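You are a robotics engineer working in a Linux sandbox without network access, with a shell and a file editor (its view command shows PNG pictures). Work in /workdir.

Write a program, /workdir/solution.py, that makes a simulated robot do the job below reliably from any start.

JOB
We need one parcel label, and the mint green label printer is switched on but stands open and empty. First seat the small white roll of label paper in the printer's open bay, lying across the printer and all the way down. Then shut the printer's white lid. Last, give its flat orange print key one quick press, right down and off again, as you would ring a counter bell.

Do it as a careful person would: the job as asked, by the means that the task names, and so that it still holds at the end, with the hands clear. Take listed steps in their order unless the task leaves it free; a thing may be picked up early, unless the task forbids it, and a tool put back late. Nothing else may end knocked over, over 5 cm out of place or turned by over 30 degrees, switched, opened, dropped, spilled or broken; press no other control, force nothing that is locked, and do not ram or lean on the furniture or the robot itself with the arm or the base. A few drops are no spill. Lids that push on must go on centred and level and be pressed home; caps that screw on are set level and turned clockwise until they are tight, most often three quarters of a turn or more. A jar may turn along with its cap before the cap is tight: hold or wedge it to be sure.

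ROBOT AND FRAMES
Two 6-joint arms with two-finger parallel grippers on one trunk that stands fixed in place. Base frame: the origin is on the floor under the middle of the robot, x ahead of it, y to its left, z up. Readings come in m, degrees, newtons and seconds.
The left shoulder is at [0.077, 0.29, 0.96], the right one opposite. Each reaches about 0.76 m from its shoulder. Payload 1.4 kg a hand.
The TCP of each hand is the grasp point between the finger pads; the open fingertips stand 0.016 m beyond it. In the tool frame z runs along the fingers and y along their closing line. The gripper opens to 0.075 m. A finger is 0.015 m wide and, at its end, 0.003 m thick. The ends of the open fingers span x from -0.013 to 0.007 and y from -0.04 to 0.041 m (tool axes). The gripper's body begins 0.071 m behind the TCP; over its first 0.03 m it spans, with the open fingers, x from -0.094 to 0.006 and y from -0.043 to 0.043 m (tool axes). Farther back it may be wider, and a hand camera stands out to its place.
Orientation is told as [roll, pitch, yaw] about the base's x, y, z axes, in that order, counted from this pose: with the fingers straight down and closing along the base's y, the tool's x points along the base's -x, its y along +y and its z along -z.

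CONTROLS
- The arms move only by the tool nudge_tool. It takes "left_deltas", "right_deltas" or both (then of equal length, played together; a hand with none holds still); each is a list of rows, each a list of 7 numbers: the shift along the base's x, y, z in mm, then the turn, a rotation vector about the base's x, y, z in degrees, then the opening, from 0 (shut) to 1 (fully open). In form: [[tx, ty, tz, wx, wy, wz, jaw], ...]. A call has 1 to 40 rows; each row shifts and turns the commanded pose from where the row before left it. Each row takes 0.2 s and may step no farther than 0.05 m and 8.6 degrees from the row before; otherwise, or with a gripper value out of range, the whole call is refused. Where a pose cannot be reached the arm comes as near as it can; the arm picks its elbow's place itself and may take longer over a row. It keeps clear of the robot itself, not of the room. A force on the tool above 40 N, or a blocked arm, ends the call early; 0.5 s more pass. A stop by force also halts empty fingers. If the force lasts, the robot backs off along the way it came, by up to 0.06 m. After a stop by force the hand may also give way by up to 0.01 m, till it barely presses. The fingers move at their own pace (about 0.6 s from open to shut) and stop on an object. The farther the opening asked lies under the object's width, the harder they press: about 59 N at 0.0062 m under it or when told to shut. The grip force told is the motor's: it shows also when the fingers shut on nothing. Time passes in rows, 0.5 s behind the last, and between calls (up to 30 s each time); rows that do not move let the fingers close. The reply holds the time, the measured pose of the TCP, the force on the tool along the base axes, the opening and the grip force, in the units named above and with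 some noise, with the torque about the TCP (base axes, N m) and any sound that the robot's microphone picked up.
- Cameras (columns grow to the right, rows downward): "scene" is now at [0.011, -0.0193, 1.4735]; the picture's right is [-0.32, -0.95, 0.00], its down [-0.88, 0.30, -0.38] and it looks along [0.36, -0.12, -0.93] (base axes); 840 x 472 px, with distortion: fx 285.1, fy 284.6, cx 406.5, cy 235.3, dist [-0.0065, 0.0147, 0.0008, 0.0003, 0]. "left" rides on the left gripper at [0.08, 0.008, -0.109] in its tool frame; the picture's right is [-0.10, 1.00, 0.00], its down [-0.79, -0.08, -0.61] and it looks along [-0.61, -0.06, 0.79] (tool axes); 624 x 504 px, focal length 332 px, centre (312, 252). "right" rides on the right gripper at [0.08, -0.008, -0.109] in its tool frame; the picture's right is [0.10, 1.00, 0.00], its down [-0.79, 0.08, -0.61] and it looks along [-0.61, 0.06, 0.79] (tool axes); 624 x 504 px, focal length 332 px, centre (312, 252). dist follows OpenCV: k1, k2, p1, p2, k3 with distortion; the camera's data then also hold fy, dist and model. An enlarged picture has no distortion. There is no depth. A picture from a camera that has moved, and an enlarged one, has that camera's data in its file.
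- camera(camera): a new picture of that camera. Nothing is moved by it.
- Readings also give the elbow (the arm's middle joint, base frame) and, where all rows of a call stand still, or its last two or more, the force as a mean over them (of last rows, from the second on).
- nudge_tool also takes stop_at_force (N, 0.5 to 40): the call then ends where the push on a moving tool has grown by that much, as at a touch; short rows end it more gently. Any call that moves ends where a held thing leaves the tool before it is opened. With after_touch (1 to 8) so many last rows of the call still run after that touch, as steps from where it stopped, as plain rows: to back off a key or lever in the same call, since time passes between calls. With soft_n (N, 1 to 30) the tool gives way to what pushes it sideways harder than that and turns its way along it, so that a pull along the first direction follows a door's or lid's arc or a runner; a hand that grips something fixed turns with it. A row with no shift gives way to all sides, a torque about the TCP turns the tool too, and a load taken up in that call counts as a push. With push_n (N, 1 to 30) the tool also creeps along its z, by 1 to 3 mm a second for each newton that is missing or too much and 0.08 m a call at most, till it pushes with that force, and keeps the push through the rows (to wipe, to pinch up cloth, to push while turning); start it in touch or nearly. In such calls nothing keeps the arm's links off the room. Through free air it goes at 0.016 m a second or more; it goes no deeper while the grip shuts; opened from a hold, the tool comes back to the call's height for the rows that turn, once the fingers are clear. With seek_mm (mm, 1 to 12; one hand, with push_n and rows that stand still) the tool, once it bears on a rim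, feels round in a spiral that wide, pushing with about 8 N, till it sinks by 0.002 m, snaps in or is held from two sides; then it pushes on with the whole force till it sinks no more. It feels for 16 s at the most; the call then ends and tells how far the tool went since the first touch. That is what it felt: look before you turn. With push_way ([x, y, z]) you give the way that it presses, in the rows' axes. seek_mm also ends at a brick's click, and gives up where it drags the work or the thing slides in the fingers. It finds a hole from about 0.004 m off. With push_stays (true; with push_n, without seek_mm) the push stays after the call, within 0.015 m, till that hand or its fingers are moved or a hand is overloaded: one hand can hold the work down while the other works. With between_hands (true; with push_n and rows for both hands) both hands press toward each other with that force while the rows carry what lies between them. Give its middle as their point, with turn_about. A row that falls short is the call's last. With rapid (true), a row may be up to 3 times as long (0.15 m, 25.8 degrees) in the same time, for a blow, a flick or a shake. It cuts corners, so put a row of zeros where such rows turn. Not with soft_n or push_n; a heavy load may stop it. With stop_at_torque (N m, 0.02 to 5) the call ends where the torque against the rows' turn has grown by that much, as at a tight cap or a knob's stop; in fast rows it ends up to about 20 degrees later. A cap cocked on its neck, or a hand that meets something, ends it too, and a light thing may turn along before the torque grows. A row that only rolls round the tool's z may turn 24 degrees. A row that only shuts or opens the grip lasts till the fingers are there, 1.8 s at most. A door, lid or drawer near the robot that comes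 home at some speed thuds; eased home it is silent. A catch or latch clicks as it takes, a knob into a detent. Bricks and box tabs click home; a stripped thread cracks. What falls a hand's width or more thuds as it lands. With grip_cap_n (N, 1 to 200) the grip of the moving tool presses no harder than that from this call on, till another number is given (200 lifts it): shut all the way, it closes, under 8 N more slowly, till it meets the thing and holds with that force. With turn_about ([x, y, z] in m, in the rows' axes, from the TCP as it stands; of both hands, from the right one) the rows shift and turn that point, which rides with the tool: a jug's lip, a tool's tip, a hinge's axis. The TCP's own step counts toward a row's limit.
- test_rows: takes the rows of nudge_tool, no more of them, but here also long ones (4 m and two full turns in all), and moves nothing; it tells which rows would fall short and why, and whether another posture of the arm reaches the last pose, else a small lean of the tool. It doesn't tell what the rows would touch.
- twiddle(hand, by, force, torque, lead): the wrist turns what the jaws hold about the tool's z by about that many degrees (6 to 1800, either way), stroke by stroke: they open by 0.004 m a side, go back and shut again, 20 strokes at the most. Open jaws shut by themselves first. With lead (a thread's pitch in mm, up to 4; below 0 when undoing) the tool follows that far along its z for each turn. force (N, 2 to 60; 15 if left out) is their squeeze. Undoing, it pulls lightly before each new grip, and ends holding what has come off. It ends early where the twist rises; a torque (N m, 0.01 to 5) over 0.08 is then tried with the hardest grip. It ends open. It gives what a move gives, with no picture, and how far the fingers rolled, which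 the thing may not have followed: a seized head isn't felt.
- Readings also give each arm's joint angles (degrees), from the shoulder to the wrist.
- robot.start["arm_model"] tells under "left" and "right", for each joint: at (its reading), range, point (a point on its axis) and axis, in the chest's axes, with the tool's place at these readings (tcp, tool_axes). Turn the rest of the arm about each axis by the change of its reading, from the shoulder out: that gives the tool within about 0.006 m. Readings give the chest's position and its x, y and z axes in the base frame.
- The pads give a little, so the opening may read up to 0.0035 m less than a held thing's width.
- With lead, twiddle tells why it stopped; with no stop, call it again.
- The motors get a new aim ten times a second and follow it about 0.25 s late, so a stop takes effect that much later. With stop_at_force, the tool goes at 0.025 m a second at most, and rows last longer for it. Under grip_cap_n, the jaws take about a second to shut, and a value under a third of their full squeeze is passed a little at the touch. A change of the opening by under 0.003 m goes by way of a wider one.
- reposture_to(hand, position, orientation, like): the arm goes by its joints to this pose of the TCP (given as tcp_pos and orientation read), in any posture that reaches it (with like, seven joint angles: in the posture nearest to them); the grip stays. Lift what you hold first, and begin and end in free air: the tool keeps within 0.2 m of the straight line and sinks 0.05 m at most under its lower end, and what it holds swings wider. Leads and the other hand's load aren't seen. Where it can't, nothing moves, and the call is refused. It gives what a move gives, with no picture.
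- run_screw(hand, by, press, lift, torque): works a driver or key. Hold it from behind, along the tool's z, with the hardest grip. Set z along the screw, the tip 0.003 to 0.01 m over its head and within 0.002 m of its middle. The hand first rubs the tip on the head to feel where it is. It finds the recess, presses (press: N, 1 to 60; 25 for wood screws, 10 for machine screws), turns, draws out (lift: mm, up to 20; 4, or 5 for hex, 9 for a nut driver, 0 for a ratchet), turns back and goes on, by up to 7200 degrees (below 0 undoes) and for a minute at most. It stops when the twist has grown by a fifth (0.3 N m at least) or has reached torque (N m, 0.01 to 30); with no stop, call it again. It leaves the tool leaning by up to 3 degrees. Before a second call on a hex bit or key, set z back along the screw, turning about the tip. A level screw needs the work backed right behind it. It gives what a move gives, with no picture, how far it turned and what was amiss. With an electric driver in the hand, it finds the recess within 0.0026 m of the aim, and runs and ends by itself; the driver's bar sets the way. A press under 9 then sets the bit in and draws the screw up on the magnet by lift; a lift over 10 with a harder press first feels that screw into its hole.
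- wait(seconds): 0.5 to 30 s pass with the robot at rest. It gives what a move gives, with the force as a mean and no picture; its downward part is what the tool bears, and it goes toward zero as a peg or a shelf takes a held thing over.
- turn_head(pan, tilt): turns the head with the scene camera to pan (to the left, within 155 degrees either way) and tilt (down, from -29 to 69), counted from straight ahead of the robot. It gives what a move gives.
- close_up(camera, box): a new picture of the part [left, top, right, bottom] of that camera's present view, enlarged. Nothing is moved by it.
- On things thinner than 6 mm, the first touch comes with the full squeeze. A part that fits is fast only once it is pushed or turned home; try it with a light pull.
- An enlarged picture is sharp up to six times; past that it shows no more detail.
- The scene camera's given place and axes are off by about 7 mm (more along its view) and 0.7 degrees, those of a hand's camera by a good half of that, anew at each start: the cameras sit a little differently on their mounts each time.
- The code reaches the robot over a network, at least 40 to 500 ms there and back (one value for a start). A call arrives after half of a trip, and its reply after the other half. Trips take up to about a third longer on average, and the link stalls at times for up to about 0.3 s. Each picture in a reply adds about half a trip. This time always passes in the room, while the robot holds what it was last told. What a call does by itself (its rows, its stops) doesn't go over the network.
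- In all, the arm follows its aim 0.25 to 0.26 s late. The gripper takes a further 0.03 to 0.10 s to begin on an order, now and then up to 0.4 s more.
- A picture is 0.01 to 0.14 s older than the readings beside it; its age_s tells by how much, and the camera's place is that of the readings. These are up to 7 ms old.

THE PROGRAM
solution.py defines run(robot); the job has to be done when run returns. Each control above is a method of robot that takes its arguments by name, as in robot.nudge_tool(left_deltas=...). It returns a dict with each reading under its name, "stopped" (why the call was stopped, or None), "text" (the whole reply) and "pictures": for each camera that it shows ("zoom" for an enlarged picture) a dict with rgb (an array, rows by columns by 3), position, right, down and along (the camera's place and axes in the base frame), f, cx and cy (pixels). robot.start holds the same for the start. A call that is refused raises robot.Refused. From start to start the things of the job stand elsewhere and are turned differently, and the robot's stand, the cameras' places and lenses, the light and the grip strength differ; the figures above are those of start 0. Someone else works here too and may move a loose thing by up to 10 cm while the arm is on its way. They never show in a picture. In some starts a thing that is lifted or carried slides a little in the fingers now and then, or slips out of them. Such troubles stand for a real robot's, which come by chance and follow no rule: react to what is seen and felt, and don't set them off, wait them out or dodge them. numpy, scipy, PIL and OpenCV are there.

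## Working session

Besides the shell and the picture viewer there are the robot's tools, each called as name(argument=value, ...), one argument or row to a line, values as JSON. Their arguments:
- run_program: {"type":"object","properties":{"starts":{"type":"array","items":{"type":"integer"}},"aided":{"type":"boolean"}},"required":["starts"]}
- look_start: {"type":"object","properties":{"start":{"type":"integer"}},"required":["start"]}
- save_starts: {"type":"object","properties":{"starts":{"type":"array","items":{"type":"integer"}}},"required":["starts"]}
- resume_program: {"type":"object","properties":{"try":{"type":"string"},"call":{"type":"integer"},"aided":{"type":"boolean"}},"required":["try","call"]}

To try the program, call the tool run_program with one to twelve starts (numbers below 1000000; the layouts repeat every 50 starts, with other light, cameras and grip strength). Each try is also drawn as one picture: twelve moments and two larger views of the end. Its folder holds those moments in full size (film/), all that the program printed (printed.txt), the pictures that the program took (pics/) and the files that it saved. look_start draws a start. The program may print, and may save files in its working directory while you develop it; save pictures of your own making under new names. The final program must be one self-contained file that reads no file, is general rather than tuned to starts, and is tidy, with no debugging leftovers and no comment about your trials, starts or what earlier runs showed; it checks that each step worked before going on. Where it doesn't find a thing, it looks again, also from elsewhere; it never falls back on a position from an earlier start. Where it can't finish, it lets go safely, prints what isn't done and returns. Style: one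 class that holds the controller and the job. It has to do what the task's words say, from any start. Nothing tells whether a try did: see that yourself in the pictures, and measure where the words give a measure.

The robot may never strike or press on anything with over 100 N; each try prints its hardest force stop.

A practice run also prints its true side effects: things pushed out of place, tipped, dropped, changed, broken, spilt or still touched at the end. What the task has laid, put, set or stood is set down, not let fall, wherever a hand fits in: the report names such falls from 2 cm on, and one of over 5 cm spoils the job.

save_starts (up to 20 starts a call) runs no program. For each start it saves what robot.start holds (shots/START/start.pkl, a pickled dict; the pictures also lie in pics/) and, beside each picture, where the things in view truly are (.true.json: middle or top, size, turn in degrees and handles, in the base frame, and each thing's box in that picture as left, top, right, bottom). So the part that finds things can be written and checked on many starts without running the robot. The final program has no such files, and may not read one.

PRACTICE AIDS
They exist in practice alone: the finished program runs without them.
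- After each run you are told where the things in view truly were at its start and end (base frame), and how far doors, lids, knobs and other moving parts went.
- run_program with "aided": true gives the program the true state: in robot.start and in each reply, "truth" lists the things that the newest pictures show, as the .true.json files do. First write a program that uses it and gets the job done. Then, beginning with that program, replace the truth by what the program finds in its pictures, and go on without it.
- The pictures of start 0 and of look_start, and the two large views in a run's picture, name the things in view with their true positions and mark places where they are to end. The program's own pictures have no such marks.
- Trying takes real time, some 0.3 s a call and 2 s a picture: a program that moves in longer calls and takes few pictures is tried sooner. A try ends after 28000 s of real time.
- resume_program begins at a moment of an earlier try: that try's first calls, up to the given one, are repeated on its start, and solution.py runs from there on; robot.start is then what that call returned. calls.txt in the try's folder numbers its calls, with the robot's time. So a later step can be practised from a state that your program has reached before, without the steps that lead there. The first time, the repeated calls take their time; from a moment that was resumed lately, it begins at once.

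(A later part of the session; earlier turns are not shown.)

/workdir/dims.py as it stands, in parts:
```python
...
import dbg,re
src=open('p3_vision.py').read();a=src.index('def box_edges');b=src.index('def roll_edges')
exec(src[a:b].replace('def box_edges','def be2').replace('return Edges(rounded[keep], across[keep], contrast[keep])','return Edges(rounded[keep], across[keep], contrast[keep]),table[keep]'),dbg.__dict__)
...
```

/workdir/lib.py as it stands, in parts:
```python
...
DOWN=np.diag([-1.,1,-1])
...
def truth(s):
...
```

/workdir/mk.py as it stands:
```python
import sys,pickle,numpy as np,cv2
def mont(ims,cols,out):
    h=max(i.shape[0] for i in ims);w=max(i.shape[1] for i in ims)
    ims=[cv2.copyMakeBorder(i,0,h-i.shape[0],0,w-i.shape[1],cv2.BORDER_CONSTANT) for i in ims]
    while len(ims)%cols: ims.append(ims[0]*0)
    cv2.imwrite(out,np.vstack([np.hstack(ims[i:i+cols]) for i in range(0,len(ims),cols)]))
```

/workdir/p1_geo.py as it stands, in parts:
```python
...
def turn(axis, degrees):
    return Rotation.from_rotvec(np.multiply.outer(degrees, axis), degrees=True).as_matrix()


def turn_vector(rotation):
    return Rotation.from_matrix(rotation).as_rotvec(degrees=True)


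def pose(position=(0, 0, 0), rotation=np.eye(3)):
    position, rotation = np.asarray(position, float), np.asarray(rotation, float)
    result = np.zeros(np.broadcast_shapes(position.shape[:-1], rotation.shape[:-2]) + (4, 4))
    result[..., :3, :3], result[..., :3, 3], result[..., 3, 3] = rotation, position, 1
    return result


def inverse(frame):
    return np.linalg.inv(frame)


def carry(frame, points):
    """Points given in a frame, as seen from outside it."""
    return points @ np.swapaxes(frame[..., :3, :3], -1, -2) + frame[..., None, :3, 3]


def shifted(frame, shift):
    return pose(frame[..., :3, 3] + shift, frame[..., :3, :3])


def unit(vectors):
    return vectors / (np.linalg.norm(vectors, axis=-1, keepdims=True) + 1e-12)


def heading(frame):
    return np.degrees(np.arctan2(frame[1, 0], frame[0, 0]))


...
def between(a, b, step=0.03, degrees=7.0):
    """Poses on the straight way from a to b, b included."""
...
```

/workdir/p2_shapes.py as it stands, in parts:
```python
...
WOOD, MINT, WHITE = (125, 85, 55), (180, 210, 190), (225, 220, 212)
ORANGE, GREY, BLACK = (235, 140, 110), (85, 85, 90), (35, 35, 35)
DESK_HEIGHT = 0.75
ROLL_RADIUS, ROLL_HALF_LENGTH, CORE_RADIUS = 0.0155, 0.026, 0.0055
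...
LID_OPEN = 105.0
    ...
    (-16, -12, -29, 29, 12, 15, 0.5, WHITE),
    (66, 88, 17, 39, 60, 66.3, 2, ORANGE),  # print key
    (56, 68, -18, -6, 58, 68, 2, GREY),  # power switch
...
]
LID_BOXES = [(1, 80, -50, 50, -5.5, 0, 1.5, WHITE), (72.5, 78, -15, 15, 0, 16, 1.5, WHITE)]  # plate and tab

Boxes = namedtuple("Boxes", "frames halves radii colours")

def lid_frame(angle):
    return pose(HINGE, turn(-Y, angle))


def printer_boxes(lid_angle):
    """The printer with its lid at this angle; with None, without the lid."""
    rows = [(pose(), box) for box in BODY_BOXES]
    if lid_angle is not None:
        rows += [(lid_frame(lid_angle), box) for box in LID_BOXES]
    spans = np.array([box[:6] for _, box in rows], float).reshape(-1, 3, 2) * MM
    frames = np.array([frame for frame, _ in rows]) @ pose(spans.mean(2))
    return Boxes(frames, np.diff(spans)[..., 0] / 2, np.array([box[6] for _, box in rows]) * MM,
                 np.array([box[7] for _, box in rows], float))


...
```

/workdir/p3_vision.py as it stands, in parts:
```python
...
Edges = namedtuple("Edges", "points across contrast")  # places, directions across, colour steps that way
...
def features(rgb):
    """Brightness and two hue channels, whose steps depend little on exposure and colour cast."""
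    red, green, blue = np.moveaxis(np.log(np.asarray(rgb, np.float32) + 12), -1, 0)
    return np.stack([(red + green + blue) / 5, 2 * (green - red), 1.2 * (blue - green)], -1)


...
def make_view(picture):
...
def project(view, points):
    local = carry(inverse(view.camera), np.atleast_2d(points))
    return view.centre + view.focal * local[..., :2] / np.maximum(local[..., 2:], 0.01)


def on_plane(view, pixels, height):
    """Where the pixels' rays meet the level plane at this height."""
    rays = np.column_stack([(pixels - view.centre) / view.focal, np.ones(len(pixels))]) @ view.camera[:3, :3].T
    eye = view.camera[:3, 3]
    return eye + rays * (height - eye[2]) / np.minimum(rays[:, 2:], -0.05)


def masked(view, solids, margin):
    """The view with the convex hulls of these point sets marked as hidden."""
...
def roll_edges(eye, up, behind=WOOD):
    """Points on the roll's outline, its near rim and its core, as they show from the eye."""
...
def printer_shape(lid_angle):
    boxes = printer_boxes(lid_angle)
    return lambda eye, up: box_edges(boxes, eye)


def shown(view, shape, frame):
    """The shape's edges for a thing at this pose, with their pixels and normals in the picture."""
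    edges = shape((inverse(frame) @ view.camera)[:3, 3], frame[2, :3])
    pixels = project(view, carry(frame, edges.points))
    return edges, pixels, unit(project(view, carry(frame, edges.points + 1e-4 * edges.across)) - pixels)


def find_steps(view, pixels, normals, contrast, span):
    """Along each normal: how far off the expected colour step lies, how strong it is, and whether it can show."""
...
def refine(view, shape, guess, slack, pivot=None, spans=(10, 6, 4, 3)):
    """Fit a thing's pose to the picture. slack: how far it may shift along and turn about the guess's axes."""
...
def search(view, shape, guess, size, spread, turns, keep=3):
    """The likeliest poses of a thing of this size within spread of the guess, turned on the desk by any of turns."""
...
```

```bash
cd /workdir; python3 - <<'E'
s=open('p2_shapes.py').read()
s=s.replace("60, 66.3, 2, ORANGE","60, 66.5, 2, ORANGE").replace("(1, 80, -50, 50, -5.5, 0, 1.5, WHITE), (72.5, 78, -15","(1.5, 80.5, -50, 50, -5, 0, 1.5, WHITE), (73, 78.5, -15")
s=s.replace('''Boxes = namedtuple(''','''# A finger in the tool's frame, y counted from its pad: its outline as the hand's camera sees it,
# and its cross sections as z, x from, x to, thickness.
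FINGER_OUTLINE = np.array([
    (-43.8, 1.4, -30), (-34.9, 0.8, -20), (-17.5, -0.3, 0), (-10.4, -0.3, 8), (-4.8, 0, 16), (4.2, 0, 16),
    (7.3, 1.5, 16), (7.9, 4, 0), (7.2, 6.2, -10), (8.4, 8.6, -20), (8.4, 17.1, -40)]) * MM
FINGER_SECTIONS = np.array([
    (-71, -90, 8, 27), (-60, -82, 8, 26), (-40, -52, 8, 17), (-20, -35, 8, 8.6), (0, -17.5, 8, 4), (16, -4.5, 7, 2.5)]) * MM
FINGERTIP = np.array([1.5, 0, 16]) * MM
FULL_OPENING = 0.075

Boxes = namedtuple(''')
s+='''def distance_to(boxes, points):
    """Signed distance of each point from the nearest box."""
    axes = boxes.frames[:, :3, :3].astype(np.float32)
    local = (points - boxes.frames[:, None, :3, 3]).astype(np.float32) @ axes
    beyond = np.abs(local) - (boxes.halves - boxes.radii[:, None])[:, None].astype(np.float32)
    outside = np.sqrt((np.maximum(beyond, 0) ** 2).sum(2))
    return (outside + np.minimum(beyond.max(2), 0) - boxes.radii[:, None]).min(0)


def shell(low, high, spacing):
    """Points on the faces of a box given in millimetres."""
    ticks = [np.linspace(a, b, int(np.ceil((b - a) / spacing)) + 1) for a, b in zip(low, high)]
    grid = np.stack(np.meshgrid(*ticks), -1).reshape(-1, 3)
    return grid[((grid == low) | (grid == high)).any(1)] * MM


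def tube(centre, axis, radius, half_length, rings):
    """Points on a cylinder's mantle."""
    ring = turn(axis, np.arange(0, 360, 22.5)) @ (radius * Y)
    return (centre + ring + np.linspace(-half_length, half_length, rings)[:, None, None] * axis).reshape(-1, 3)


ROLL_POINTS = tube(np.zeros(3), X, ROLL_RADIUS, ROLL_HALF_LENGTH, 5)


def finger_slices(opening, side):
    """A finger as cross sections of points, from its root to its end."""
    slices = []
    for z in np.r_[-71:-20:8.5, -20:17:4.5] * MM:
        low, high, thickness = (np.interp(z, FINGER_SECTIONS[:, 0], column) for column in FINGER_SECTIONS.T[1:])
        xs = np.linspace(low, high, int((high - low) / 0.01) + 2)
        slices.append(np.array([(x, opening / 2 + thickness, z) for x in xs] + [(x, opening / 2, z) for x in (low, high)])
                      * (1, side, 1))
    return slices


def hand_points(opening):
    """Points on the fingers, the gripper's body, the wrist and the hand's camera, in the tool's frame."""
    fingers = finger_slices(opening, 1) + finger_slices(opening, -1)
    return np.vstack(fingers + [
        shell((-94, -43, -95), (6, 43, -71), 15), shell((62, -26, -140), (108, 26, -92), 25),
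        shell((-10, -8, -130), (62, 8, -115), 18), tube(np.array([-44, 0, -130]) * MM, Z, 0.031, 0.025, 3),
        tube(np.array([-44, 0, -220]) * MM, Z, 0.055, 0.05, 4)])


def hand_solids(opening):
    """Convex pieces of the gripper that its own camera sees."""
    solids = [shell((-94, -50, -90), (4, 50, -68), 200)]
    for side in (1, -1):
        slices = finger_slices(opening, side)
        solids += [np.vstack(pair) for pair in zip(slices, slices[1:])]
    return solids


'''
open('p2_shapes.py','w').write(s)
s=open('p3_vision.py').read()
s=s.replace('''def shown(view''','''def roll_shape(behind=WOOD):
    return lambda eye, up: roll_edges(eye, up, behind)


def finger_shape(opening):
    points, ways = [], []
    for side in (1, -1):
        outline = (FINGER_OUTLINE + opening / 2 * Y) * (1, side, 1)
        for a, b in zip(outline, outline[1:]):
            count = max(1, int(np.linalg.norm(b - a) / 0.0015))
            points += [a + (b - a) * (k + 0.5) / count for k in range(count)]
            ways += [side * (b - a)] * count
    points, contrast = np.array(points), np.tile(features(WOOD) - features(BLACK), (len(points), 1))
    return lambda eye, up: Edges(points, unit(np.cross(ways, points - eye)), contrast)


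def shown(view''')
s+='''def blobs(view, mask, height, least, most):
    """Places on the level plane of the mask's patches that cover least to most square metres, largest first."""
    mask = cv2.morphologyEx(mask.astype(np.uint8) & view.clear, cv2.MORPH_OPEN, np.ones((2, 2), np.uint8))
    _, _, stats, centres = cv2.connectedComponentsWithStats(mask)
    places = on_plane(view, centres[1:], height)
    depths = (places - view.camera[:3, 3]) @ view.camera[:3, 2]
    areas = stats[1:, cv2.CC_STAT_AREA] * (depths / view.focal) ** 2
    return [places[i] for i in np.argsort(-areas) if least < areas[i] < most]


'''
open('p3_vision.py','w').write(s)
E
cat > p4_arm.py <<'E'
# ---------------------------------------------------------------- arms

SIDES = {"left": 1, "right": -1}
JOINT_LOW = np.array([-148, -88, 14, -88, 2, -118.0])  # the elbow is straight at 14 degrees
JOINT_HIGH = np.array([173, 118, 175, 88, 178, 118.0])
SHOULDER_OFFSET, UPPER_ARM, WRIST_LINK = 0.02, 0.264, 0.074
FOREARM, FOREARM_KINK = np.hypot(0.245, 0.06), np.arctan2(0.06, 0.245)
WRIST_TO_TCP = np.array([0.044, 0, 0.1663])


def arm_base(hand):
    return np.array([0.06, 0.3 * SIDES[hand], 0.96])


def joints_for(hand, tools):
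    """The six joint angles for poses of the tool; a pose too far away gets a straight elbow."""
    x, z = tools[..., :3, 0], tools[..., :3, 2]
    wrist = tools[..., :3, 3] - tools[..., :3, :3] @ WRIST_TO_TCP - arm_base(hand)
    swing = np.arctan2(wrist[..., 1], wrist[..., 0])
    cos, sin = np.cos(swing), np.sin(swing)
    pitch = np.arctan2(z[..., 0] * cos + z[..., 1] * sin, -z[..., 2])
    out = np.hypot(wrist[..., 0], wrist[..., 1]) - SHOULDER_OFFSET - WRIST_LINK * np.sin(pitch)
    up = wrist[..., 2] + WRIST_LINK * np.cos(pitch)
    bend = np.arccos(np.clip((out ** 2 + up ** 2 - UPPER_ARM ** 2 - FOREARM ** 2) / (2 * UPPER_ARM * FOREARM), -1, 1))
    shoulder = np.arctan2(out, up) - np.arctan2(FOREARM * np.sin(bend), UPPER_ARM + FOREARM * np.cos(bend))
    elbow = bend + FOREARM_KINK
    back = -np.stack([np.cos(pitch) * cos, np.cos(pitch) * sin, np.sin(pitch)], -1)
    roll = np.arctan2((np.cross(back, x) * z).sum(-1), (back * x).sum(-1))
    sideways = np.arcsin(np.clip(z[..., 1] * cos - z[..., 0] * sin, -1, 1))
    side = SIDES[hand]
    return np.degrees(np.stack([-side * swing, shoulder, elbow, np.pi - pitch - shoulder - elbow,
                                np.pi / 2 + side * sideways, -side * roll], -1))


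def tool_at(hand, joints):
    """The tool's poses for rows of joint angles."""
    side = SIDES[hand]
    swing, shoulder, elbow, flex, sideways, roll = np.moveaxis(np.asarray(joints, float), -1, 0)
    chain = pose(arm_base(hand), turn(Z, -side * swing))
    chain = chain @ pose(SHOULDER_OFFSET * X, turn(Y, shoulder)) @ pose(UPPER_ARM * Z, turn(Y, elbow - 90))
    chain = chain @ pose((0.245, 0, 0.06), turn(Y, flex - 90)) @ pose(-WRIST_LINK * Z, turn(X, side * (sideways - 90)))
    return chain @ pose(rotation=turn(Z, side * roll) @ DOWN) @ pose(WRIST_TO_TCP)


def joint_room(hand, tools):
    """How many degrees the nearest joint is from its end; an almost straight elbow counts as near it."""
    joints = joints_for(hand, tools)
    room = np.minimum(joints - JOINT_LOW, JOINT_HIGH - joints)
    room[..., 2] = (room[..., 2] - 8) * 0.6
    return room.min(-1)


def strain(hand, tools):
    """The cost of holding each series of poses (last axis but two): lean and nearness to the joints' ends."""
    room = joint_room(hand, tools).min(-1)
    lean = np.degrees(np.arccos(np.clip(-tools[..., 2, 2], -1, 1))).max(-1)
    return np.where(room < 1, np.inf, (lean / 30) ** 2 + (np.maximum(11 - room, 0) / 4) ** 2)


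def clearance(tools, points, printer, boxes):
    """For each pose of the tool: the least distance of its points from the printer, and from the desk."""
    local = carry(inverse(printer) @ tools, points)
    near = (np.abs(local - (0.04, 0, 0)) < (0.16, 0.09, 0.175)).all(-1)
    distance = np.full(near.shape, 0.04)
    if near.any():
        distance[near] = np.minimum(distance_to(boxes, local[near]), 0.04)
    return distance.min(-1), local[..., 2].min(-1)


def tightness(distance, least, ample):
    """A cost that is zero at an ample distance, 6 at the least distance and infinite below it."""
    return np.where(distance < least, np.inf, 6 * (np.maximum(ample - distance, 0) / (ample - least)) ** 2)


def cheapest(costs, further_costs, limit=np.inf, batch=16):
    """Index and size of the least sum of costs and further_costs(indices), which is asked as seldom as can be."""
    order, best = np.argsort(costs), (None, limit)
    for first in range(0, len(order), batch):
        chosen = order[first:first + batch]
        chosen = chosen[costs[chosen] < best[1]]
        if not len(chosen):
            break
        totals = costs[chosen] + further_costs(chosen)
        if totals.min() < best[1]:
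            best = chosen[totals.argmin()], totals.min()
    return best if best[0] is not None else (None, np.inf)


def combinations(*choices):
    return [axis.ravel() for axis in np.meshgrid(*choices, indexing="ij")]


def joint_way(hand, corners, step=0.04):
    """Poses along straight joint moves through the corners, each within one row of the one before."""
    poses = []
    for a, b in zip(corners, corners[1:]):
        fine = tool_at(hand, np.linspace(a, b, 9))
        distance, angle = np.max([gap(p, q) for p, q in zip(fine, fine[1:])], 0) * 8
        count = int(np.ceil(max(distance / step, angle / 7.5, 1e-6)))
        poses.append(tool_at(hand, np.linspace(a, b, count + 1)[1:]))
    return np.concatenate(poses)


def route(hand, start, goal, points, printer, boxes):
    """A way through free air: straight in the joints, or over points above the two ends."""
    def raised(tool):
        inward = unit((arm_base(hand) - tool[:3, 3]) * (1, 1, 0))
        shifts = [up * Z + back * inward for up, back in
                  ((0, 0), (0.03, 0), (0.06, 0), (0.1, 0), (0.05, 0.04), (0.1, 0.06), (0.15, 0.05), (0.15, 0.12))]
        shifts += [-0.05 * tool[:3, 2], -0.1 * tool[:3, 2]]
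        return np.clip(joints_for(hand, shifted(tool, np.array(shifts))), JOINT_LOW + 2, JOINT_HIGH - 2)

    def free(tools):
        return np.minimum(*clearance(tools, points, printer, boxes))

    firsts, lasts = raised(start), raised(goal)
    corners = [[firsts[0], a, b, lasts[0]] for a in firsts for b in lasts]
    lengths = np.array([np.linalg.norm(np.diff(tool_at(hand, c)[:, :3, 3], axis=0), axis=1).sum() for c in corners])
    at_start, at_goal = free(np.array([start, goal]))

    def crowding(chosen):
        way = joint_way(hand, corners[chosen[0]], 0.015)
        wanted = np.minimum(at_start + 0.3 * np.linalg.norm(way[:, :3, 3] - start[:3, 3], axis=1),
                            at_goal + 0.3 * np.linalg.norm(way[:, :3, 3] - goal[:3, 3], axis=1))
        return np.array([40 * max((np.minimum(wanted - 0.003, 0.035) - free(way)).max(), 0)])

    return corners[cheapest(lengths, crowding, batch=1)[0]]


E
cat > p5_plan.py <<'E'
# ---------------------------------------------------------------- grasps

Plan = namedtuple("Plan", "cost tool grip")  # grip: the roll's pose in the tool's frame
NO_PLAN = Plan(np.inf, None, None)
SLANTS = (0, -5, 5, -10, 10, -15, 15, -20, 20, -25, 25, -30, -35, -40, -45)
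SEAT = np.array([0, 0, 0.012 + ROLL_RADIUS])
PICK_OPENING, RELEASE_OPENING = 0.052, 0.038
PICK_LOOKS, SEAT_LOOKS = (0.085, 0.035), (0.062, 0.031)  # how far above its goal the hand stops to look


def grip_for(slant, depth):
    """A grip across the roll, the fingers slanted along it and their ends this deep beyond its axis."""
    depth = depth - 0.0055 * np.abs(np.sin(np.radians(slant)))
    along = 0.004 + depth * np.tan(np.radians(slant))
    return pose(FINGERTIP, turn(Y, slant)) @ pose(-np.multiply.outer(along, X) - np.multiply.outer(depth, Z))


def backed(tools, distances):
    """The tool's poses drawn back along the fingers."""
    return tools[..., None, :, :] @ pose(-np.multiply.outer(distances, Z))


def lifted(tools, heights, up=Z):
    return shifted(tools[..., None, :, :], np.multiply.outer(heights, up))


def lying(frame, up):
    """The frame turned as little as needed for its x to lie square to up, with its z against up."""
    x = unit(frame[:3, 0] - up * (frame[:3, 0] @ up))
    return pose(frame[:3, 3], np.column_stack([x, np.cross(x, up), -up]))


def plan_pick(hand, roll, slant, printer, boxes, limit=np.inf, flips=(0, 180)):
    """How to take the roll from the desk (or to lay it there) with the fingers slanted so."""
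    flip, lean, depth = combinations(flips, np.arange(-32, 33, 4), (0.0105, 0.008, 0.006))
    grips = grip_for(slant, depth)
    tools = roll @ pose(rotation=turn(Z, flip) @ turn(X, lean)) @ inverse(grips)
    ways = backed(tools, np.r_[0, PICK_LOOKS])
    points = hand_points(PICK_OPENING)
    over_desk = ROLL_RADIUS - (carry(tools, points) - roll[:3, 3]).dot(roll[:3, 2]).max(-1)
    costs = strain(hand, ways) + (0.0105 - depth) / 0.002 + tightness(over_desk, -0.002, 0.0045)
    best, cost = cheapest(costs, lambda chosen: tightness(
        clearance(ways[chosen], points, printer, boxes)[0].min(-1), 0.004, 0.025), limit)
    return NO_PLAN if best is None else Plan(cost, tools[best], grips[best])


def plan_seating(hand, grip, printer, limit=np.inf):
    """Where the tool lets go of the roll in the bay: on its floor, or as little above it as reach allows."""
    flip, lean, back, height = combinations((90, -90), np.arange(-48, 49, 3), (0, 0.004, 0.008),
                                            (0, 0.004, 0.008, 0.012, 0.016, 0.022, 0.03))
    rolls = pose(SEAT + np.outer(height, Z) - np.outer(back, X), turn(Z, flip) @ DOWN @ turn(X, lean))
    tools = printer @ rolls @ inverse(grip)
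    ways = lifted(tools, np.r_[0, SEAT_LOOKS], printer[:3, 2])
    points, boxes = hand_points(RELEASE_OPENING), printer_boxes(LID_OPEN)
    points = points[points[:, 2] < 0.004]
    costs = strain(hand, ways) + back / 0.008 + height / 0.005 + (height / 0.012) ** 2
    best, cost = cheapest(costs, lambda chosen: tightness(
        clearance(ways[chosen], points, printer, boxes)[0].min(-1), 0, 0.006), limit)
    return NO_PLAN if best is None else Plan(cost, tools[best], grip)


E
cat > dbg.py <<'E'
import pickle,json,time,sys,glob
exec(''.join(open(f).read() for f in sorted(glob.glob('/workdir/p[1-5]_*.py'))))
np.set_printoptions(precision=4,suppress=True,linewidth=170)
from mk import mont
from lib import truth,from_rpy
def overlay(rgb,view,shape,frame,k=2,crop=True,im=None):
    if im is None: im=cv2.resize(rgb[:,:,::-1],None,fx=k,fy=k,interpolation=cv2.INTER_CUBIC)
    e,px,n=shown(view,shape,frame);off,st,cl=find_steps(view,px,n,e.contrast,3)
    for p,o,s,c in zip(px,off,st,cl):
        col=(255,0,0) if not c else (0,160,0) if (s>0.04 and abs(o)<1.5) else (0,0,255)
        cv2.circle(im,tuple(np.clip((p+0.5)*k*16-8,-1e6,1e6).astype(int)),16,col,-1,cv2.LINE_AA,4)
    if crop:
        lo=np.maximum(px.min(0)*k-20,0).astype(int);hi=(px.max(0)*k+20).astype(int);im=im[lo[1]:hi[1],lo[0]:hi[0]]
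    return im
E
cat > t2.py <<'E'
from dbg import *
q=np.array([[20,30,70,50,70,40.]])
for h in SIDES: print(joints_for(h,tool_at(h,q)))
print(len(hand_points(0.04)),grip_for(0,0.0105)[:3,3],grip_for(-30,0.0105)[:3])
for s in range(40):
    O,yaw,rc,ryaw=truth(s);P=pose(O,turn(Z,yaw));R=pose(rc,turn(Z,ryaw)@DOWN);t=time.time();out=[]
    for h in SIDES:
        bi=(99,0,None);bd=(99,0)
        for sl in SLANTS:
            a=plan_seating(h,grip_for(sl,0.0105),P,bd[0])
            if a.cost<bi[0]: bi=(a.cost,sl,a)
            if a.cost<bd[0]:
                b=plan_pick(h,R,sl,P,printer_boxes(105),bd[0]-a.cost)
                if a.cost+b.cost<bd[0]: bd=(a.cost+b.cost,sl)
        if bi[2]:
            r=inverse(P)@bi[2].tool@bi[2].grip;out.append(f'{h[0]} seat {bi[0]:4.1f} sl{bi[1]:3d} lean{np.degrees(np.arcsin(-r[0,2])):3.0f} x{r[0,3]*1e3:2.0f} h{r[2,3]*1e3-27.5:2.0f} direct {bd[0]:4.1f} sl{bd[1]:3d}|')
        else: out.append(' '*54+'|')
    print(f'{s:2d}',*out,round(time.time()-t,1))
E
python3 t2.py
```

```text
[[20. 30. 70. 50. 70. 40.]]
[[20. 30. 70. 50. 70. 40.]]
548 [-0.0025  0.      0.0055] [[ 0.866   0.     -0.5     0.0058]
 [ 0.      1.      0.      0.    ]
 [ 0.5     0.      0.866   0.0095]]
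 0 l seat  1.2 sl 25 lean  3 x-0 h-0 direct 99.0 sl  0|                                                       | 14.8
 1                                                       | r seat  0.8 sl 20 lean  3 x 0 h 0 direct 12.9 sl 15| 4.6
 2 l seat  1.1 sl 20 lean  3 x-0 h 0 direct 99.0 sl  0|                                                       | 16.5
 3 l seat  0.5 sl 15 lean  3 x-0 h 0 direct 99.0 sl  0| r seat 12.9 sl 25 lean 33 x-8 h22 direct 13.6 sl 25| 5.4
 4 l seat  0.0 sl  0 lean  3 x 0 h 0 direct  0.7 sl 10|                                                       | 2.4
 5                                                       | r seat 13.0 sl 25 lean 33 x-8 h22 direct 13.6 sl 25| 1.7
 6 l seat  0.2 sl 10 lean  3 x 0 h-0 direct  1.5 sl 20| r seat 10.3 sl 25 lean 27 x-8 h16 direct 11.0 sl 25| 2.6
 7 l seat  0.6 sl  0 lean -0 x 0 h-0 direct 99.0 sl  0| r seat  0.8 sl 20 lean  3 x-0 h 0 direct  1.3 sl 20| 6.5
 8 l seat  0.0 sl  0 lean  3 x-0 h 0 direct  0.0 sl  0|                                                       | 0.8
 9 l seat 15.7 sl 25 lean 36 x-4 h30 direct 99.0 sl  0| r seat 17.0 sl 25 lean 39 x-0 h30 direct 17.0 sl -5| 6.3
10 l seat  0.0 sl  0 lean  3 x 0 h 0 direct  5.8 sl  0| r seat  0.0 sl  0 lean  3 x 0 h 0 direct  0.7 sl 15| 5.6
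11 l seat  1.7 sl 25 lean  3 x 0 h-0 direct 99.0 sl  0| r seat 16.3 sl 25 lean 39 x-8 h30 direct 17.0 sl 25| 2.6
12 l seat  2.6 sl 25 lean  9 x-4 h 4 direct 99.0 sl  0| r seat  0.1 sl  5 lean  3 x 0 h 0 direct  0.1 sl  5| 5.1
13 l seat  7.4 sl 25 lean 24 x-8 h16 direct 99.0 sl  0|                                                       | 5.7
14 l seat  0.0 sl  0 lean  3 x-0 h 0 direct 99.0 sl  0| r seat  0.8 sl 20 lean  3 x-0 h 0 direct  1.3 sl 20| 3.5
15 l seat  0.0 sl  0 lean  3 x-0 h 0 direct 99.0 sl  0|                                                       | 9.7
16 l seat  1.1 sl 20 lean  6 x-4 h 0 direct 99.0 sl  0| r seat  0.4 sl 10 lean  3 x 0 h-0 direct  2.0 sl 10| 3.6
17 l seat  0.0 sl  0 lean  3 x-0 h 0 direct  2.5 sl 15| r seat 18.5 sl 25 lean 42 x-8 h30 direct 19.2 sl 25| 1.1
18 l seat  0.1 sl  5 lean  3 x-0 h 0 direct 12.9 sl 25| r seat  2.2 sl  0 lean 15 x-8 h 4 direct  2.2 sl  0| 2.2
19 l seat  0.0 sl  0 lean  3 x-0 h 0 direct  7.2 sl 25| r seat  1.2 sl 25 lean  3 x-0 h-0 direct  1.9 sl 25| 6.9
20 l seat  0.0 sl  0 lean  3 x-0 h 0 direct 99.0 sl  0| r seat  7.5 sl -5 lean 24 x-8 h12 direct  7.5 sl -5| 8.6
21 l seat  0.3 sl  0 lean -0 x 0 h-0 direct  3.9 sl  0| r seat  0.2 sl 10 lean  3 x-0 h-0 direct  0.3 sl 10| 5.4
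22                                                       | r seat  8.3 sl-25 lean -3 x 0 h16 direct 32.6 sl -5| 14.8
23 l seat  0.1 sl  5 lean  3 x 0 h 0 direct  4.4 sl 25| r seat  2.8 sl  0 lean 15 x-8 h 4 direct  2.8 sl  0| 4.2
24 l seat 11.1 sl 25 lean 30 x-8 h22 direct 99.0 sl  0| r seat  5.5 sl  0 lean 21 x-8 h 8 direct  6.2 sl  5| 8.5
25 l seat  0.1 sl  5 lean  3 x 0 h 0 direct 99.0 sl  0|                                                       | 19.7
26 l seat  2.5 sl 25 lean  6 x-4 h 0 direct 99.0 sl  0| r seat 15.7 sl-10 lean 39 x-8 h30 direct 16.7 sl 25| 4.6
27 l seat  0.0 sl  0 lean  3 x-0 h 0 direct  2.7 sl  0|                                                       | 2.6
28                                                       | r seat 15.6 sl 25 lean 33 x-8 h22 direct 16.3 sl 25| 5.1
29 l seat  0.0 sl  0 lean  3 x 0 h 0 direct 99.0 sl  0| r seat  0.5 sl 15 lean  3 x 0 h 0 direct  1.6 sl 20| 9.7
30 l seat  1.2 sl 25 lean  3 x-0 h-0 direct 99.0 sl  0|                                                       | 2.3
31                                                       | r seat  2.6 sl 25 lean  0 x 0 h 4 direct  3.3 sl 25| 20.5
32 l seat  0.1 sl  0 lean  3 x 0 h 0 direct  2.6 sl  0|                                                       | 3.3
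33                                                       | r seat 23.9 sl 15 lean 45 x-4 h30 direct 24.1 sl 15| 2.3
34 l seat  0.3 sl  0 lean  3 x-0 h 0 direct 14.5 sl 25|                                                       | 8.9
35 l seat  0.0 sl  0 lean  3 x-0 h 0 direct  3.3 sl 25| r seat  1.2 sl 25 lean  3 x-0 h-0 direct  1.9 sl 25| 4.6
36 l seat  0.0 sl  0 lean  3 x 0 h 0 direct  0.0 sl  0| r seat 23.1 sl-30 lean 42 x-8 h30 direct 99.0 sl  0| 2.2
37 l seat  3.4 sl  0 lean 18 x-8 h 4 direct 99.0 sl  0|                                                       | 8.2
38 l seat  0.0 sl  0 lean  3 x-0 h 0 direct  0.8 sl -5| r seat  2.6 sl 25 lean  0 x-0 h 4 direct  3.3 sl 25| 4.8
39 l seat  0.0 sl  0 lean  3 x-0 h 0 direct  1.1 sl 15|                                                       | 1.5
```

```bash
cd /workdir; python3 - <<'E'
s=open('p5_plan.py').read()
s=s.replace("SLANTS = (0, -5, 5, -10, 10, -15, 15, -20, 20, -25, 25, -30, -35, -40, -45)","SLANTS = (0, 5, 10, 15, 20, 25, 30, 35, 40, 45, -10, -20)  # above 0 the camera's side of the hand is the lower one")
s=s.replace("along = 0.004 + depth * np.tan(np.radians(slant))","along = depth * np.tan(np.radians(22 - slant))")
s=s.replace("np.arange(-48, 49, 3), (0, 0.004","np.arange(-12, 52, 3), (0, 0.004").replace("turn(Z, flip) @ DOWN @ turn(X, lean))\n    tools = printer","turn(Y, lean) @ turn(Z, flip) @ DOWN)\n    tools = printer")
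s=s.replace("clearance(ways[chosen], points, printer, boxes)[0].min(-1), 0, 0.006), limit)","clearance(tools[chosen], points, printer, boxes)[0], 0, 0.006), limit)")
s=s.replace("limit=np.inf","limit=40")
open('p5_plan.py','w').write(s)
E
python3 t2.py | awk '{print}' | cut -c1-125
```

```text
[[20. 30. 70. 50. 70. 40.]]
[[20. 30. 70. 50. 70. 40.]]
548 [-0.0027  0.      0.0055] [[ 0.866   0.     -0.5    -0.0032]
 [ 0.      1.      0.      0.    ]
 [ 0.5     0.      0.866   0.0043]]
 0 l seat  1.2 sl 25 lean  3 x-0 h-0 direct 99.0 sl  0|                                                       | 0.8
 1 l seat  4.0 sl 40 lean  3 x 0 h 8 direct 99.0 sl  0| r seat  0.8 sl 20 lean  3 x 0 h 0 direct 13.0 sl 20| 2.1
 2 l seat  1.2 sl 25 lean  3 x-0 h-0 direct 10.1 sl 40| r seat  8.2 sl  0 lean-12 x-4 h-0 direct 10.9 sl  0| 1.2
 3 l seat  0.7 sl 15 lean  3 x-0 h 0 direct 99.0 sl  0| r seat  2.6 sl 35 lean  3 x-0 h 4 direct  4.0 sl 35| 1.5
 4 l seat  0.0 sl  0 lean  3 x 0 h 0 direct  0.7 sl 10| r seat  2.6 sl 35 lean  3 x 0 h 4 direct  4.0 sl 35| 0.7
 5 l seat  5.8 sl 45 lean -0 x-0 h 4 direct 99.0 sl  0| r seat  4.0 sl 40 lean  3 x-0 h 8 direct  5.5 sl 35| 1.6
 6 l seat  0.2 sl 10 lean  3 x-0 h-0 direct  1.6 sl 20| r seat  4.3 sl 40 lean  6 x-4 h 4 direct  6.1 sl 40| 1.5
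 7 l seat  0.6 sl  0 lean -0 x-0 h-0 direct 99.0 sl  0| r seat  0.8 sl 20 lean  3 x 0 h 0 direct  1.3 sl 20| 1.0
 8 l seat  0.0 sl  0 lean  3 x-0 h 0 direct  0.0 sl  0| r seat  2.2 sl 30 lean  3 x-0 h-0 direct  3.2 sl 30| 0.4
 9 l seat 13.8 sl 45 lean 27 x-8 h22 direct 99.0 sl  0| r seat 17.1 sl 25 lean 42 x-8 h30 direct 17.8 sl 25| 3.6
10 l seat  0.0 sl  0 lean  3 x 0 h 0 direct  5.7 sl  0| r seat  0.0 sl  0 lean  3 x 0 h 0 direct  0.9 sl 15| 1.1
11 l seat  2.0 sl 30 lean  3 x-0 h-0 direct 99.0 sl  0| r seat  5.2 sl 40 lean 12 x-8 h 8 direct  6.9 sl 40| 1.5
12 l seat  2.3 sl-10 lean  9 x-4 h 4 direct 99.0 sl  0| r seat  0.1 sl  5 lean  3 x 0 h 0 direct  0.1 sl  5| 1.5
13 l seat  7.8 sl 25 lean 24 x-8 h16 direct 99.0 sl  0| r seat  5.5 sl 45 lean  3 x 0 h 8 direct 10.6 sl 45| 2.7
14 l seat  0.0 sl  0 lean  3 x-0 h 0 direct 99.0 sl  0| r seat  0.8 sl 20 lean  3 x-0 h 0 direct  1.3 sl 20| 1.2
15 l seat  0.0 sl  0 lean  3 x-0 h 0 direct 99.0 sl  0|                                                       | 0.9
16 l seat  1.2 sl 25 lean  3 x 0 h-0 direct 99.0 sl  0| r seat  0.5 sl 15 lean  3 x 0 h 0 direct  2.0 sl 10| 1.7
17 l seat  0.0 sl  0 lean  3 x-0 h 0 direct  3.0 sl 10| r seat  6.7 sl 45 lean  9 x-4 h12 direct  9.0 sl 45| 1.5
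18 l seat  0.1 sl  5 lean  3 x 0 h 0 direct 14.2 sl 30| r seat  2.2 sl  0 lean 15 x-8 h 4 direct  2.2 sl  0| 1.5
19 l seat  0.0 sl  0 lean  3 x-0 h 0 direct  6.5 sl 35| r seat  1.2 sl 25 lean  3 x-0 h-0 direct  1.9 sl 25| 0.9
20 l seat  0.0 sl  0 lean  3 x-0 h 0 direct  5.8 sl 40| r seat  7.7 sl  0 lean 27 x-8 h16 direct  7.7 sl  0| 3.7
21 l seat  0.3 sl  0 lean -0 x-0 h-0 direct  3.9 sl  0| r seat  0.2 sl 10 lean  3 x-0 h-0 direct  0.3 sl 10| 1.0
22 l seat  2.6 sl 30 lean  3 x 0 h-0 direct 99.0 sl  0| r seat  5.6 sl  0 lean-12 x-4 h-0 direct  7.7 sl  0| 1.2
23 l seat  0.1 sl  5 lean  3 x 0 h 0 direct  4.4 sl 25| r seat  2.8 sl  0 lean 15 x-8 h 4 direct  2.8 sl  0| 1.8
24 l seat  6.8 sl 45 lean 12 x-8 h12 direct 23.0 sl 45| r seat  5.5 sl  0 lean 21 x-8 h 8 direct  6.2 sl  5| 3.9
25 l seat  0.2 sl 10 lean  3 x 0 h-0 direct 99.0 sl  0| r seat  5.4 sl  0 lean-12 x-4 h-0 direct  7.4 sl  0| 1.2
26 l seat  2.0 sl 30 lean  3 x-0 h-0 direct 99.0 sl  0| r seat 15.8 sl-10 lean 39 x-8 h30 direct 16.8 sl 30| 2.6
27 l seat  0.0 sl  0 lean  3 x-0 h 0 direct  2.7 sl  0| r seat 13.3 sl 45 lean 18 x-8 h16 direct 16.9 sl 45| 1.3
28 l seat  5.8 sl 45 lean  3 x 0 h 8 direct 99.0 sl  0| r seat  2.6 sl 35 lean  3 x 0 h 4 direct  4.0 sl 35| 1.0
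29 l seat  0.0 sl  0 lean  3 x 0 h 0 direct 99.0 sl  0| r seat  0.5 sl 15 lean  3 x 0 h 0 direct  1.9 sl 25| 0.9
30 l seat  1.4 sl 25 lean  6 x-4 h 0 direct 99.0 sl  0|                                                       | 1.4
31 l seat  7.6 sl  0 lean-12 x-4 h-0 direct 99.0 sl  0| r seat  2.0 sl 30 lean  3 x-0 h-0 direct  3.0 sl 30| 0.6
32 l seat  0.0 sl  0 lean  3 x 0 h 0 direct  2.6 sl  0| r seat  4.0 sl 40 lean  3 x 0 h 8 direct  5.8 sl 40| 0.9
33 l seat 20.2 sl 45 lean 36 x-8 h30 direct 22.4 sl 45| r seat 24.4 sl 15 lean 45 x-4 h30 direct 24.6 sl 15| 1.7
34 l seat  0.3 sl  0 lean  3 x 0 h 0 direct 12.5 sl 35| r seat  5.5 sl 45 lean  3 x 0 h 8 direct  7.8 sl 45| 1.0
35 l seat  0.0 sl  0 lean  3 x 0 h 0 direct  3.3 sl 30| r seat  1.2 sl 25 lean  3 x 0 h-0 direct  1.9 sl 25| 1.1
36 l seat  0.0 sl  0 lean  3 x 0 h 0 direct  0.0 sl  0| r seat 23.7 sl 45 lean 39 x-8 h30 direct 25.9 sl 45| 1.0
37 l seat  3.4 sl  0 lean 18 x-8 h 4 direct 17.0 sl 45| r seat 13.1 sl 45 lean 18 x-8 h16 direct 15.4 sl 45| 2.5
38 l seat  0.0 sl  0 lean  3 x 0 h 0 direct  1.1 sl  0| r seat  2.0 sl 30 lean  3 x-0 h-0 direct  3.0 sl 30| 0.8
39 l seat  0.0 sl  0 lean  3 x-0 h 0 direct  1.2 sl 15| r seat  5.6 sl 45 lean  3 x-0 h 8 direct  7.8 sl 45| 0.6
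```

```bash
cd /workdir; python3 - <<'E'
s=open('p5_plan.py').read()
s=s.replace("points, boxes = hand_points(RELEASE_OPENING), printer_boxes(LID_OPEN)","points, boxes = hand_points(RELEASE_OPENING), printer_boxes(LID_OPEN, backing=0.04)")
open('p5_plan.py','w').write(s)
s=open('p2_shapes.py').read()
s=s.replace('''def printer_boxes(lid_angle):
    """The printer with its lid at this angle; with None, without the lid."""''','''def printer_boxes(lid_angle, backing=0.0):
    """The printer with its lid at this angle (None: no lid), the lid made thicker at its back by backing."""''')
s=s.replace("rows += [(lid_frame(lid_angle), box) for box in LID_BOXES]","rows += [(lid_frame(lid_angle), box[:5] + (box[5] + backing / MM,) + box[6:]) for box in LID_BOXES]")
open('p2_shapes.py','w').write(s)
E
cat > p6_job.py <<'E'
# ---------------------------------------------------------------- the job

PARKED = {hand: pose((0.25, 0.44 * side, 1.0), DOWN) for hand, side in SIDES.items()}
HEAD_SLACK = (0.02, 0.02, 0.012, 0.7, 0.7, 5)
HAND_SLACK = (0.015, 0.015, 0.012, 4, 4, 5)


class Setback(Exception):
    """A step has not gone as planned; it may be tried again."""


class LabelJob:
    def __init__(self, robot):
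        self.robot, self.reading = robot, robot.start
        self.aim = {hand: self.tool(hand) for hand in SIDES}
        self.opening = {hand: FULL_OPENING for hand in SIDES}
        self.mount = {hand: inverse(self.tool(hand)) @ make_view(robot.start["pictures"][hand]).camera for hand in SIDES}
        self.mount_match = {hand: 0.0 for hand in SIDES}
        self.grip = {hand: None for hand in SIDES}
        self.printer, self.lid = None, LID_OPEN

    # ------------------------------------------------------------ moving

    def tool(self, hand):
        angles = Rotation.from_euler("xyz", self.reading[f"{hand}_orientation"], degrees=True)
        return pose(self.reading[f"{hand}_tcp_pos"], angles.as_matrix() @ DOWN)

    def rows(self, hand, poses):
        rows = []
        for target in poses:
            shift, spin = target[:3, 3] - self.aim[hand][:3, 3], turn_vector(target[:3, :3] @ self.aim[hand][:3, :3].T)
            rows.append([*(shift / MM).tolist(), *spin.tolist(), float(self.opening[hand] / FULL_OPENING)])
            self.aim[hand] = target
        return rows

    def follow(self, hand, poses, **options):
        """Run the tool through these poses; tells whether it got through them all."""
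        for first in range(0, len(poses), 40):
            rows = self.rows(hand, poses[first:first + 40])
            self.reading = self.robot.nudge_tool(**{f"{hand}_deltas": rows}, **options)
            if self.reading["stopped"] or "out of reach" in self.reading["text"]:
                self.aim[hand] = self.tool(hand)
                return False
        return True

    def move(self, hand, target, step=0.02, **options):
        return self.follow(hand, between(self.aim[hand], target, step), **options)

    def settle(self, hand, target, tolerance=0.001, tries=4, step=0.015):
        """Move straight to the target and take out what the soft joints leave over."""
        self.move(hand, target, step)
        for _ in range(tries):
            distance, angle = gap(self.tool(hand), target)
            if distance < tolerance and angle < 1:
                break
            here = self.tool(hand)
            self.move(hand, pose(self.aim[hand][:3, 3] + target[:3, 3] - here[:3, 3],
                                 target[:3, :3] @ here[:3, :3].T @ self.aim[hand][:3, :3]))

    def set_opening(self, hand, opening, **options):
        self.opening[hand] = opening
        self.follow(hand, [self.aim[hand]], **options)

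    def travel(self, hand, goal):
        points = hand_points(max(self.opening[hand], self.reading[f"{hand}_opening"]))
        if self.grip[hand] is not None:
            points = np.vstack([points, carry(self.grip[hand], ROLL_POINTS)])
        corners = route(hand, self.aim[hand], goal, points, self.printer, printer_boxes(self.lid))
        if not self.follow(hand, joint_way(hand, corners)):
            raise Setback("the arm was stopped on its way")

    def park_both(self):
        ways = {hand: joint_way(hand, joints_for(hand, np.array([self.aim[hand], PARKED[hand]]))) for hand in SIDES}
        count = max(map(len, ways.values()))
        self.reading = self.robot.nudge_tool(**{
            f"{hand}_deltas": self.rows(hand, list(way) + [way[-1]] * (count - len(way))) for hand, way in ways.items()})

    # ------------------------------------------------------------ looking

    def head_view(self):
        return make_view(self.robot.camera(camera="scene")["pictures"]["scene"])

    def zoom(self, view, point, half_height):
        pixel = project(view, point)[0]
        half = half_height * view.focal / np.linalg.norm(point - view.camera[:3, 3]) * np.array([1.6, 1])
        size = np.array(view.clear.shape[::-1])
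        box = np.r_[np.clip(pixel - half, 0, size - 20), np.clip(pixel + half, 20, size)]
        return make_view(self.robot.close_up(camera="scene", box=box.round().astype(int).tolist())["pictures"]["zoom"])

    def hand_view(self, hand):
        view = make_view(self.robot.camera(camera=hand)["pictures"][hand])
        opening = self.reading[f"{hand}_opening"]
        if opening > 0.07:
            mount = self.mount[hand]
            fit = refine(view._replace(camera=mount), finger_shape(opening), pose(), (0.003,) * 3 + (0.25,) * 3,
                         mount[:3, 3], (24, 16, 8, 4, 3))
            if fit.match > max(self.mount_match[hand], 0.6):
                self.mount[hand], self.mount_match[hand] = inverse(fit.pose) @ mount, fit.match
        tool = self.tool(hand)
        return masked(view._replace(camera=tool @ self.mount[hand]), [carry(tool, s) for s in hand_solids(opening)], 3)

    def best_fit(self, view, shape, guesses, slack, pivot=None):
        return max((refine(view, shape, guess, slack, pivot) for guess in guesses), key=lambda fit: fit.match)

    def find_printer(self, view):
        mint = (view.features[..., 1] > 0.06) & (view.features[..., 0] > 2.5)
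        shape = printer_shape(self.lid)
        for place in blobs(view, mint, DESK_HEIGHT + 0.04, 0.002, 0.05)[:3]:
            close = self.zoom(view, place, 0.15)
            guesses = search(close, shape, pose((*place[:2], DESK_HEIGHT)), 0.2, 0.075, np.arange(0, 360, 6))
            fit = self.best_fit(close, shape, guesses, HEAD_SLACK)
            if fit.match > 0.6:
                return pose(fit.pose[:3, 3], turn(Z, heading(fit.pose)))
        raise Setback("the printer is not to be seen")

    def find_roll(self, view):
        height = self.printer[2, 3] + ROLL_RADIUS
        pale = (view.features[..., 1] > -0.3) & (view.features[..., 0] > 2.7)
        places = [p for p in blobs(view, pale, height, 0.0005, 0.003) if 0.2 < p[0] < 0.8 and abs(p[1]) < 0.55]
        for place in sorted(places, key=lambda p: p[0])[:6]:
            close = self.zoom(view, place, 0.1)
            guesses = search(close, roll_shape(), pose(place), 0.06, 0.025, np.arange(0, 180, 8))
            fit = self.best_fit(close, roll_shape(), guesses, (0.02, 0.02, 0.004, 0.01, 1, 8))
            if fit.match > 0.7:
                return lying(fit.pose, Z)
        raise Setback("the roll is not to be seen")

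    def see_printer(self, hand, view, guess):
        shape, pivot = printer_shape(self.lid), self.tool(hand)[:3, 3]
        if self.grip[hand] is not None:
            view = masked(view, [carry(self.tool(hand) @ self.grip[hand], ROLL_POINTS)], 6)
        fit = refine(view, shape, guess, HAND_SLACK, pivot)
        if fit.match < 0.75:
            guesses = search(view, shape, guess, 0.15, 0.035, np.arange(-8, 9, 4))
            fit = self.best_fit(view, shape, [fit.pose] + guesses, HAND_SLACK, pivot)
        if fit.match < 0.6:
            raise Setback("the printer is not where it was")
        return fit.pose

    def see_roll(self, view, guess):
        guess = pose(guess[:3, 3], turn(Z, heading(guess)))
        slack = (0.02, 0.02, 0.01, 0.01, 4, 8)
        fit = self.best_fit(view, roll_shape(), search(view, roll_shape(), guess, 0.06, 0.035, np.arange(-12, 13, 6)), slack)
        if fit.match < 0.65:
            raise Setback("the roll is not where it was")
        return fit.pose

    def see_grip(self, hand, view):
        tool = self.tool(hand)
        view = view._replace(clear=np.ones_like(view.clear))
        slack = (0.006, 0.001, 0.005, 0.01, 6, 1)
        guesses = [tool @ self.grip[hand] @ pose(d * X) for d in (0, -0.005, 0.005)]
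        fit = self.best_fit(view, roll_shape((80, 65, 50)), guesses, slack)
        if fit.match < 0.5:
            raise Setback("the roll is not in the fingers")
        self.grip[hand] = inverse(tool) @ fit.pose

    # ------------------------------------------------------------ the roll

    def pick(self, hand, roll, slant):
        boxes = printer_boxes(self.lid)
        plan = plan_pick(hand, roll, slant, self.printer, boxes)
        self.opening[hand] = FULL_OPENING
        self.travel(hand, backed(plan.tool, PICK_LOOKS)[0])
        for distance in (PICK_LOOKS[1], 0):
            roll = self.see_roll(self.hand_view(hand), roll)
            plan = plan_pick(hand, lying(roll, Z), slant, shifted(self.printer, (roll[2, 3] - ROLL_RADIUS - self.printer[2, 3]) * Z), boxes)
            self.opening[hand] = PICK_OPENING
            self.settle(hand, backed(plan.tool, [distance])[0], 0.0015)
        self.see_roll(self.hand_view(hand), roll)
        self.set_opening(hand, 0, grip_cap_n=30)
        self.grip[hand] = plan.grip
        self.move(hand, backed(plan.tool, PICK_LOOKS)[0])
        self.see_grip(hand, self.hand_view(hand))

    def seat(self, hand):
        printer = self.printer
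        plan = plan_seating(hand, self.grip[hand], printer)
        self.travel(hand, lifted(plan.tool, SEAT_LOOKS, printer[:3, 2])[0])
        for height in (SEAT_LOOKS[1], SEAT_LOOKS[1], 0):
            view = self.hand_view(hand)
            self.see_grip(hand, view)
            printer = self.see_printer(hand, view, printer)
            plan = plan_seating(hand, self.grip[hand], printer)
            self.settle(hand, lifted(plan.tool, [height], printer[:3, 2])[0])
        view = self.hand_view(hand)
        self.see_grip(hand, view)
        printer = self.see_printer(hand, view, printer)
        self.set_opening(hand, RELEASE_OPENING)
        self.grip[hand] = None
        self.move(hand, lifted(plan.tool, SEAT_LOOKS, printer[:3, 2])[0])
        self.see_printer(hand, self.hand_view(hand), printer)

    def run(self):
        self.park_both()
        self.reading = self.robot.turn_head(pan=0, tilt=55)
        view = self.head_view()
        self.printer = self.find_printer(view)
        roll = self.find_roll(view)
        best = (np.inf,)
        for hand in SIDES:
            for slant in SLANTS:
                cost = plan_seating(hand, grip_for(slant, 0.0105), self.printer).cost
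                if cost < best[0]:
                    best = min(best, (cost + plan_pick(hand, roll, slant, self.printer, printer_boxes(self.lid)).cost, hand, slant))
        print(best)
        _, hand, slant = best
        self.pick(hand, roll, slant)
        self.seat(hand)


def run(robot):
    LabelJob(robot).run()
E
cat > p9_dev.py <<'E'


import pickle as _pk, time as _tm
np.set_printoptions(precision=1, suppress=True, linewidth=170)
_Base = LabelJob
_LOG = []
_lines = []
def _say(*a):
    _lines.append(' '.join(map(str, a)))
class LabelJob(_Base):
    def follow(self, hand, poses, **o):
        before = self.aim[hand]
        ok = super().follow(hand, poses, **o)
        r = self.reading; t = self.tool(hand); p = poses[-1]
        _LOG.append(dict(kind='move', hand=hand, start=before, poses=np.array(poses), tool=t, ok=ok, opts=o, reading={k: v for k, v in r.items() if k != 'pictures'}))
        extra = [l for l in r['text'].split('\n') if not l.startswith(('left_', 'right_', 'chest', 'head', 'time', 'left joints', 'right joints'))]
        _say(f"  t{r['time_s']} {hand[0]} n{len(poses)} d", (p[:3, 3] - before[:3, 3]) * 1e3, 'err', (t[:3, 3] - p[:3, 3]) * 1e3, turn_vector(t[:3, :3] @ p[:3, :3].T), 'F', r[hand + '_ft_force'], 'op', r[hand + '_opening'], r[hand + '_finger_force'], o or '', r['stopped'] or '', extra or '')
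        return ok
    def hand_view(self, hand):
        v = super().hand_view(hand)
        _LOG.append(dict(kind='view', hand=hand, camera=v.camera, focal=v.focal, centre=v.centre, rgb=cv2.imencode('.png', v.rgb.round().astype(np.uint8))[1], clear=cv2.imencode('.png', v.clear)[1], tool=self.tool(hand), grip=self.grip[hand], lid=self.lid, t=self.reading['time_s']))
        _say('view', sum(l['kind'] == 'view' for l in _LOG) - 1, hand, 'mount', round(self.mount_match[hand], 2))
        return v
    def best_fit(self, *a, **k):
        f = super().best_fit(*a, **k); _say('   fit', round(f.match, 2), f.count); return f
    def note(self, what, f):
        _LOG.append(dict(kind=what, pose=f)); _say(' ', what, f[:3, 3] * 1e3, 'yaw %.1f' % heading(f), 'tilt', np.degrees(f[2, :2]))
    def see_printer(self, hand, *a, **k):
        f = super().see_printer(hand, *a, **k); self.note('printer', f)
        if self.grip[hand] is not None:
            r = inverse(f) @ self.tool(hand) @ self.grip[hand]; _say('    roll in printer', r[:3, 3] * 1e3, np.degrees(r[[0, 2], 0]))
        else: _say('    tip in printer', carry(inverse(f) @ self.tool(hand), FINGERTIP[None])[0] * 1e3)
        return f
    def see_roll(self, *a, **k):
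        f = super().see_roll(*a, **k); self.note('roll', f); return f
    def see_grip(self, hand, *a, **k):
        r = super().see_grip(hand, *a, **k); self.note('grip', self.grip[hand]); return r
    def find_printer(self, *a, **k):
        f = super().find_printer(*a, **k); self.note('head printer', f); return f
    def find_roll(self, *a, **k):
        f = super().find_roll(*a, **k); self.note('head roll', f); return f
_refine = refine
def run(robot):
    job = LabelJob(robot)
    try:
        job.run()
    finally:
        _pk.dump(_LOG, open('log.pkl', 'wb')); open('dev.txt', 'w').write('\n'.join(_lines) + '\n')
E
cat > mkdev.sh <<'E'
cd /workdir; cat p[1-6]_*.py p9_dev.py $1 > solution.py; python3 -c "import ast;ast.parse(open('solution.py').read())"
E
sh mkdev.sh
```

```text
(no output)
```

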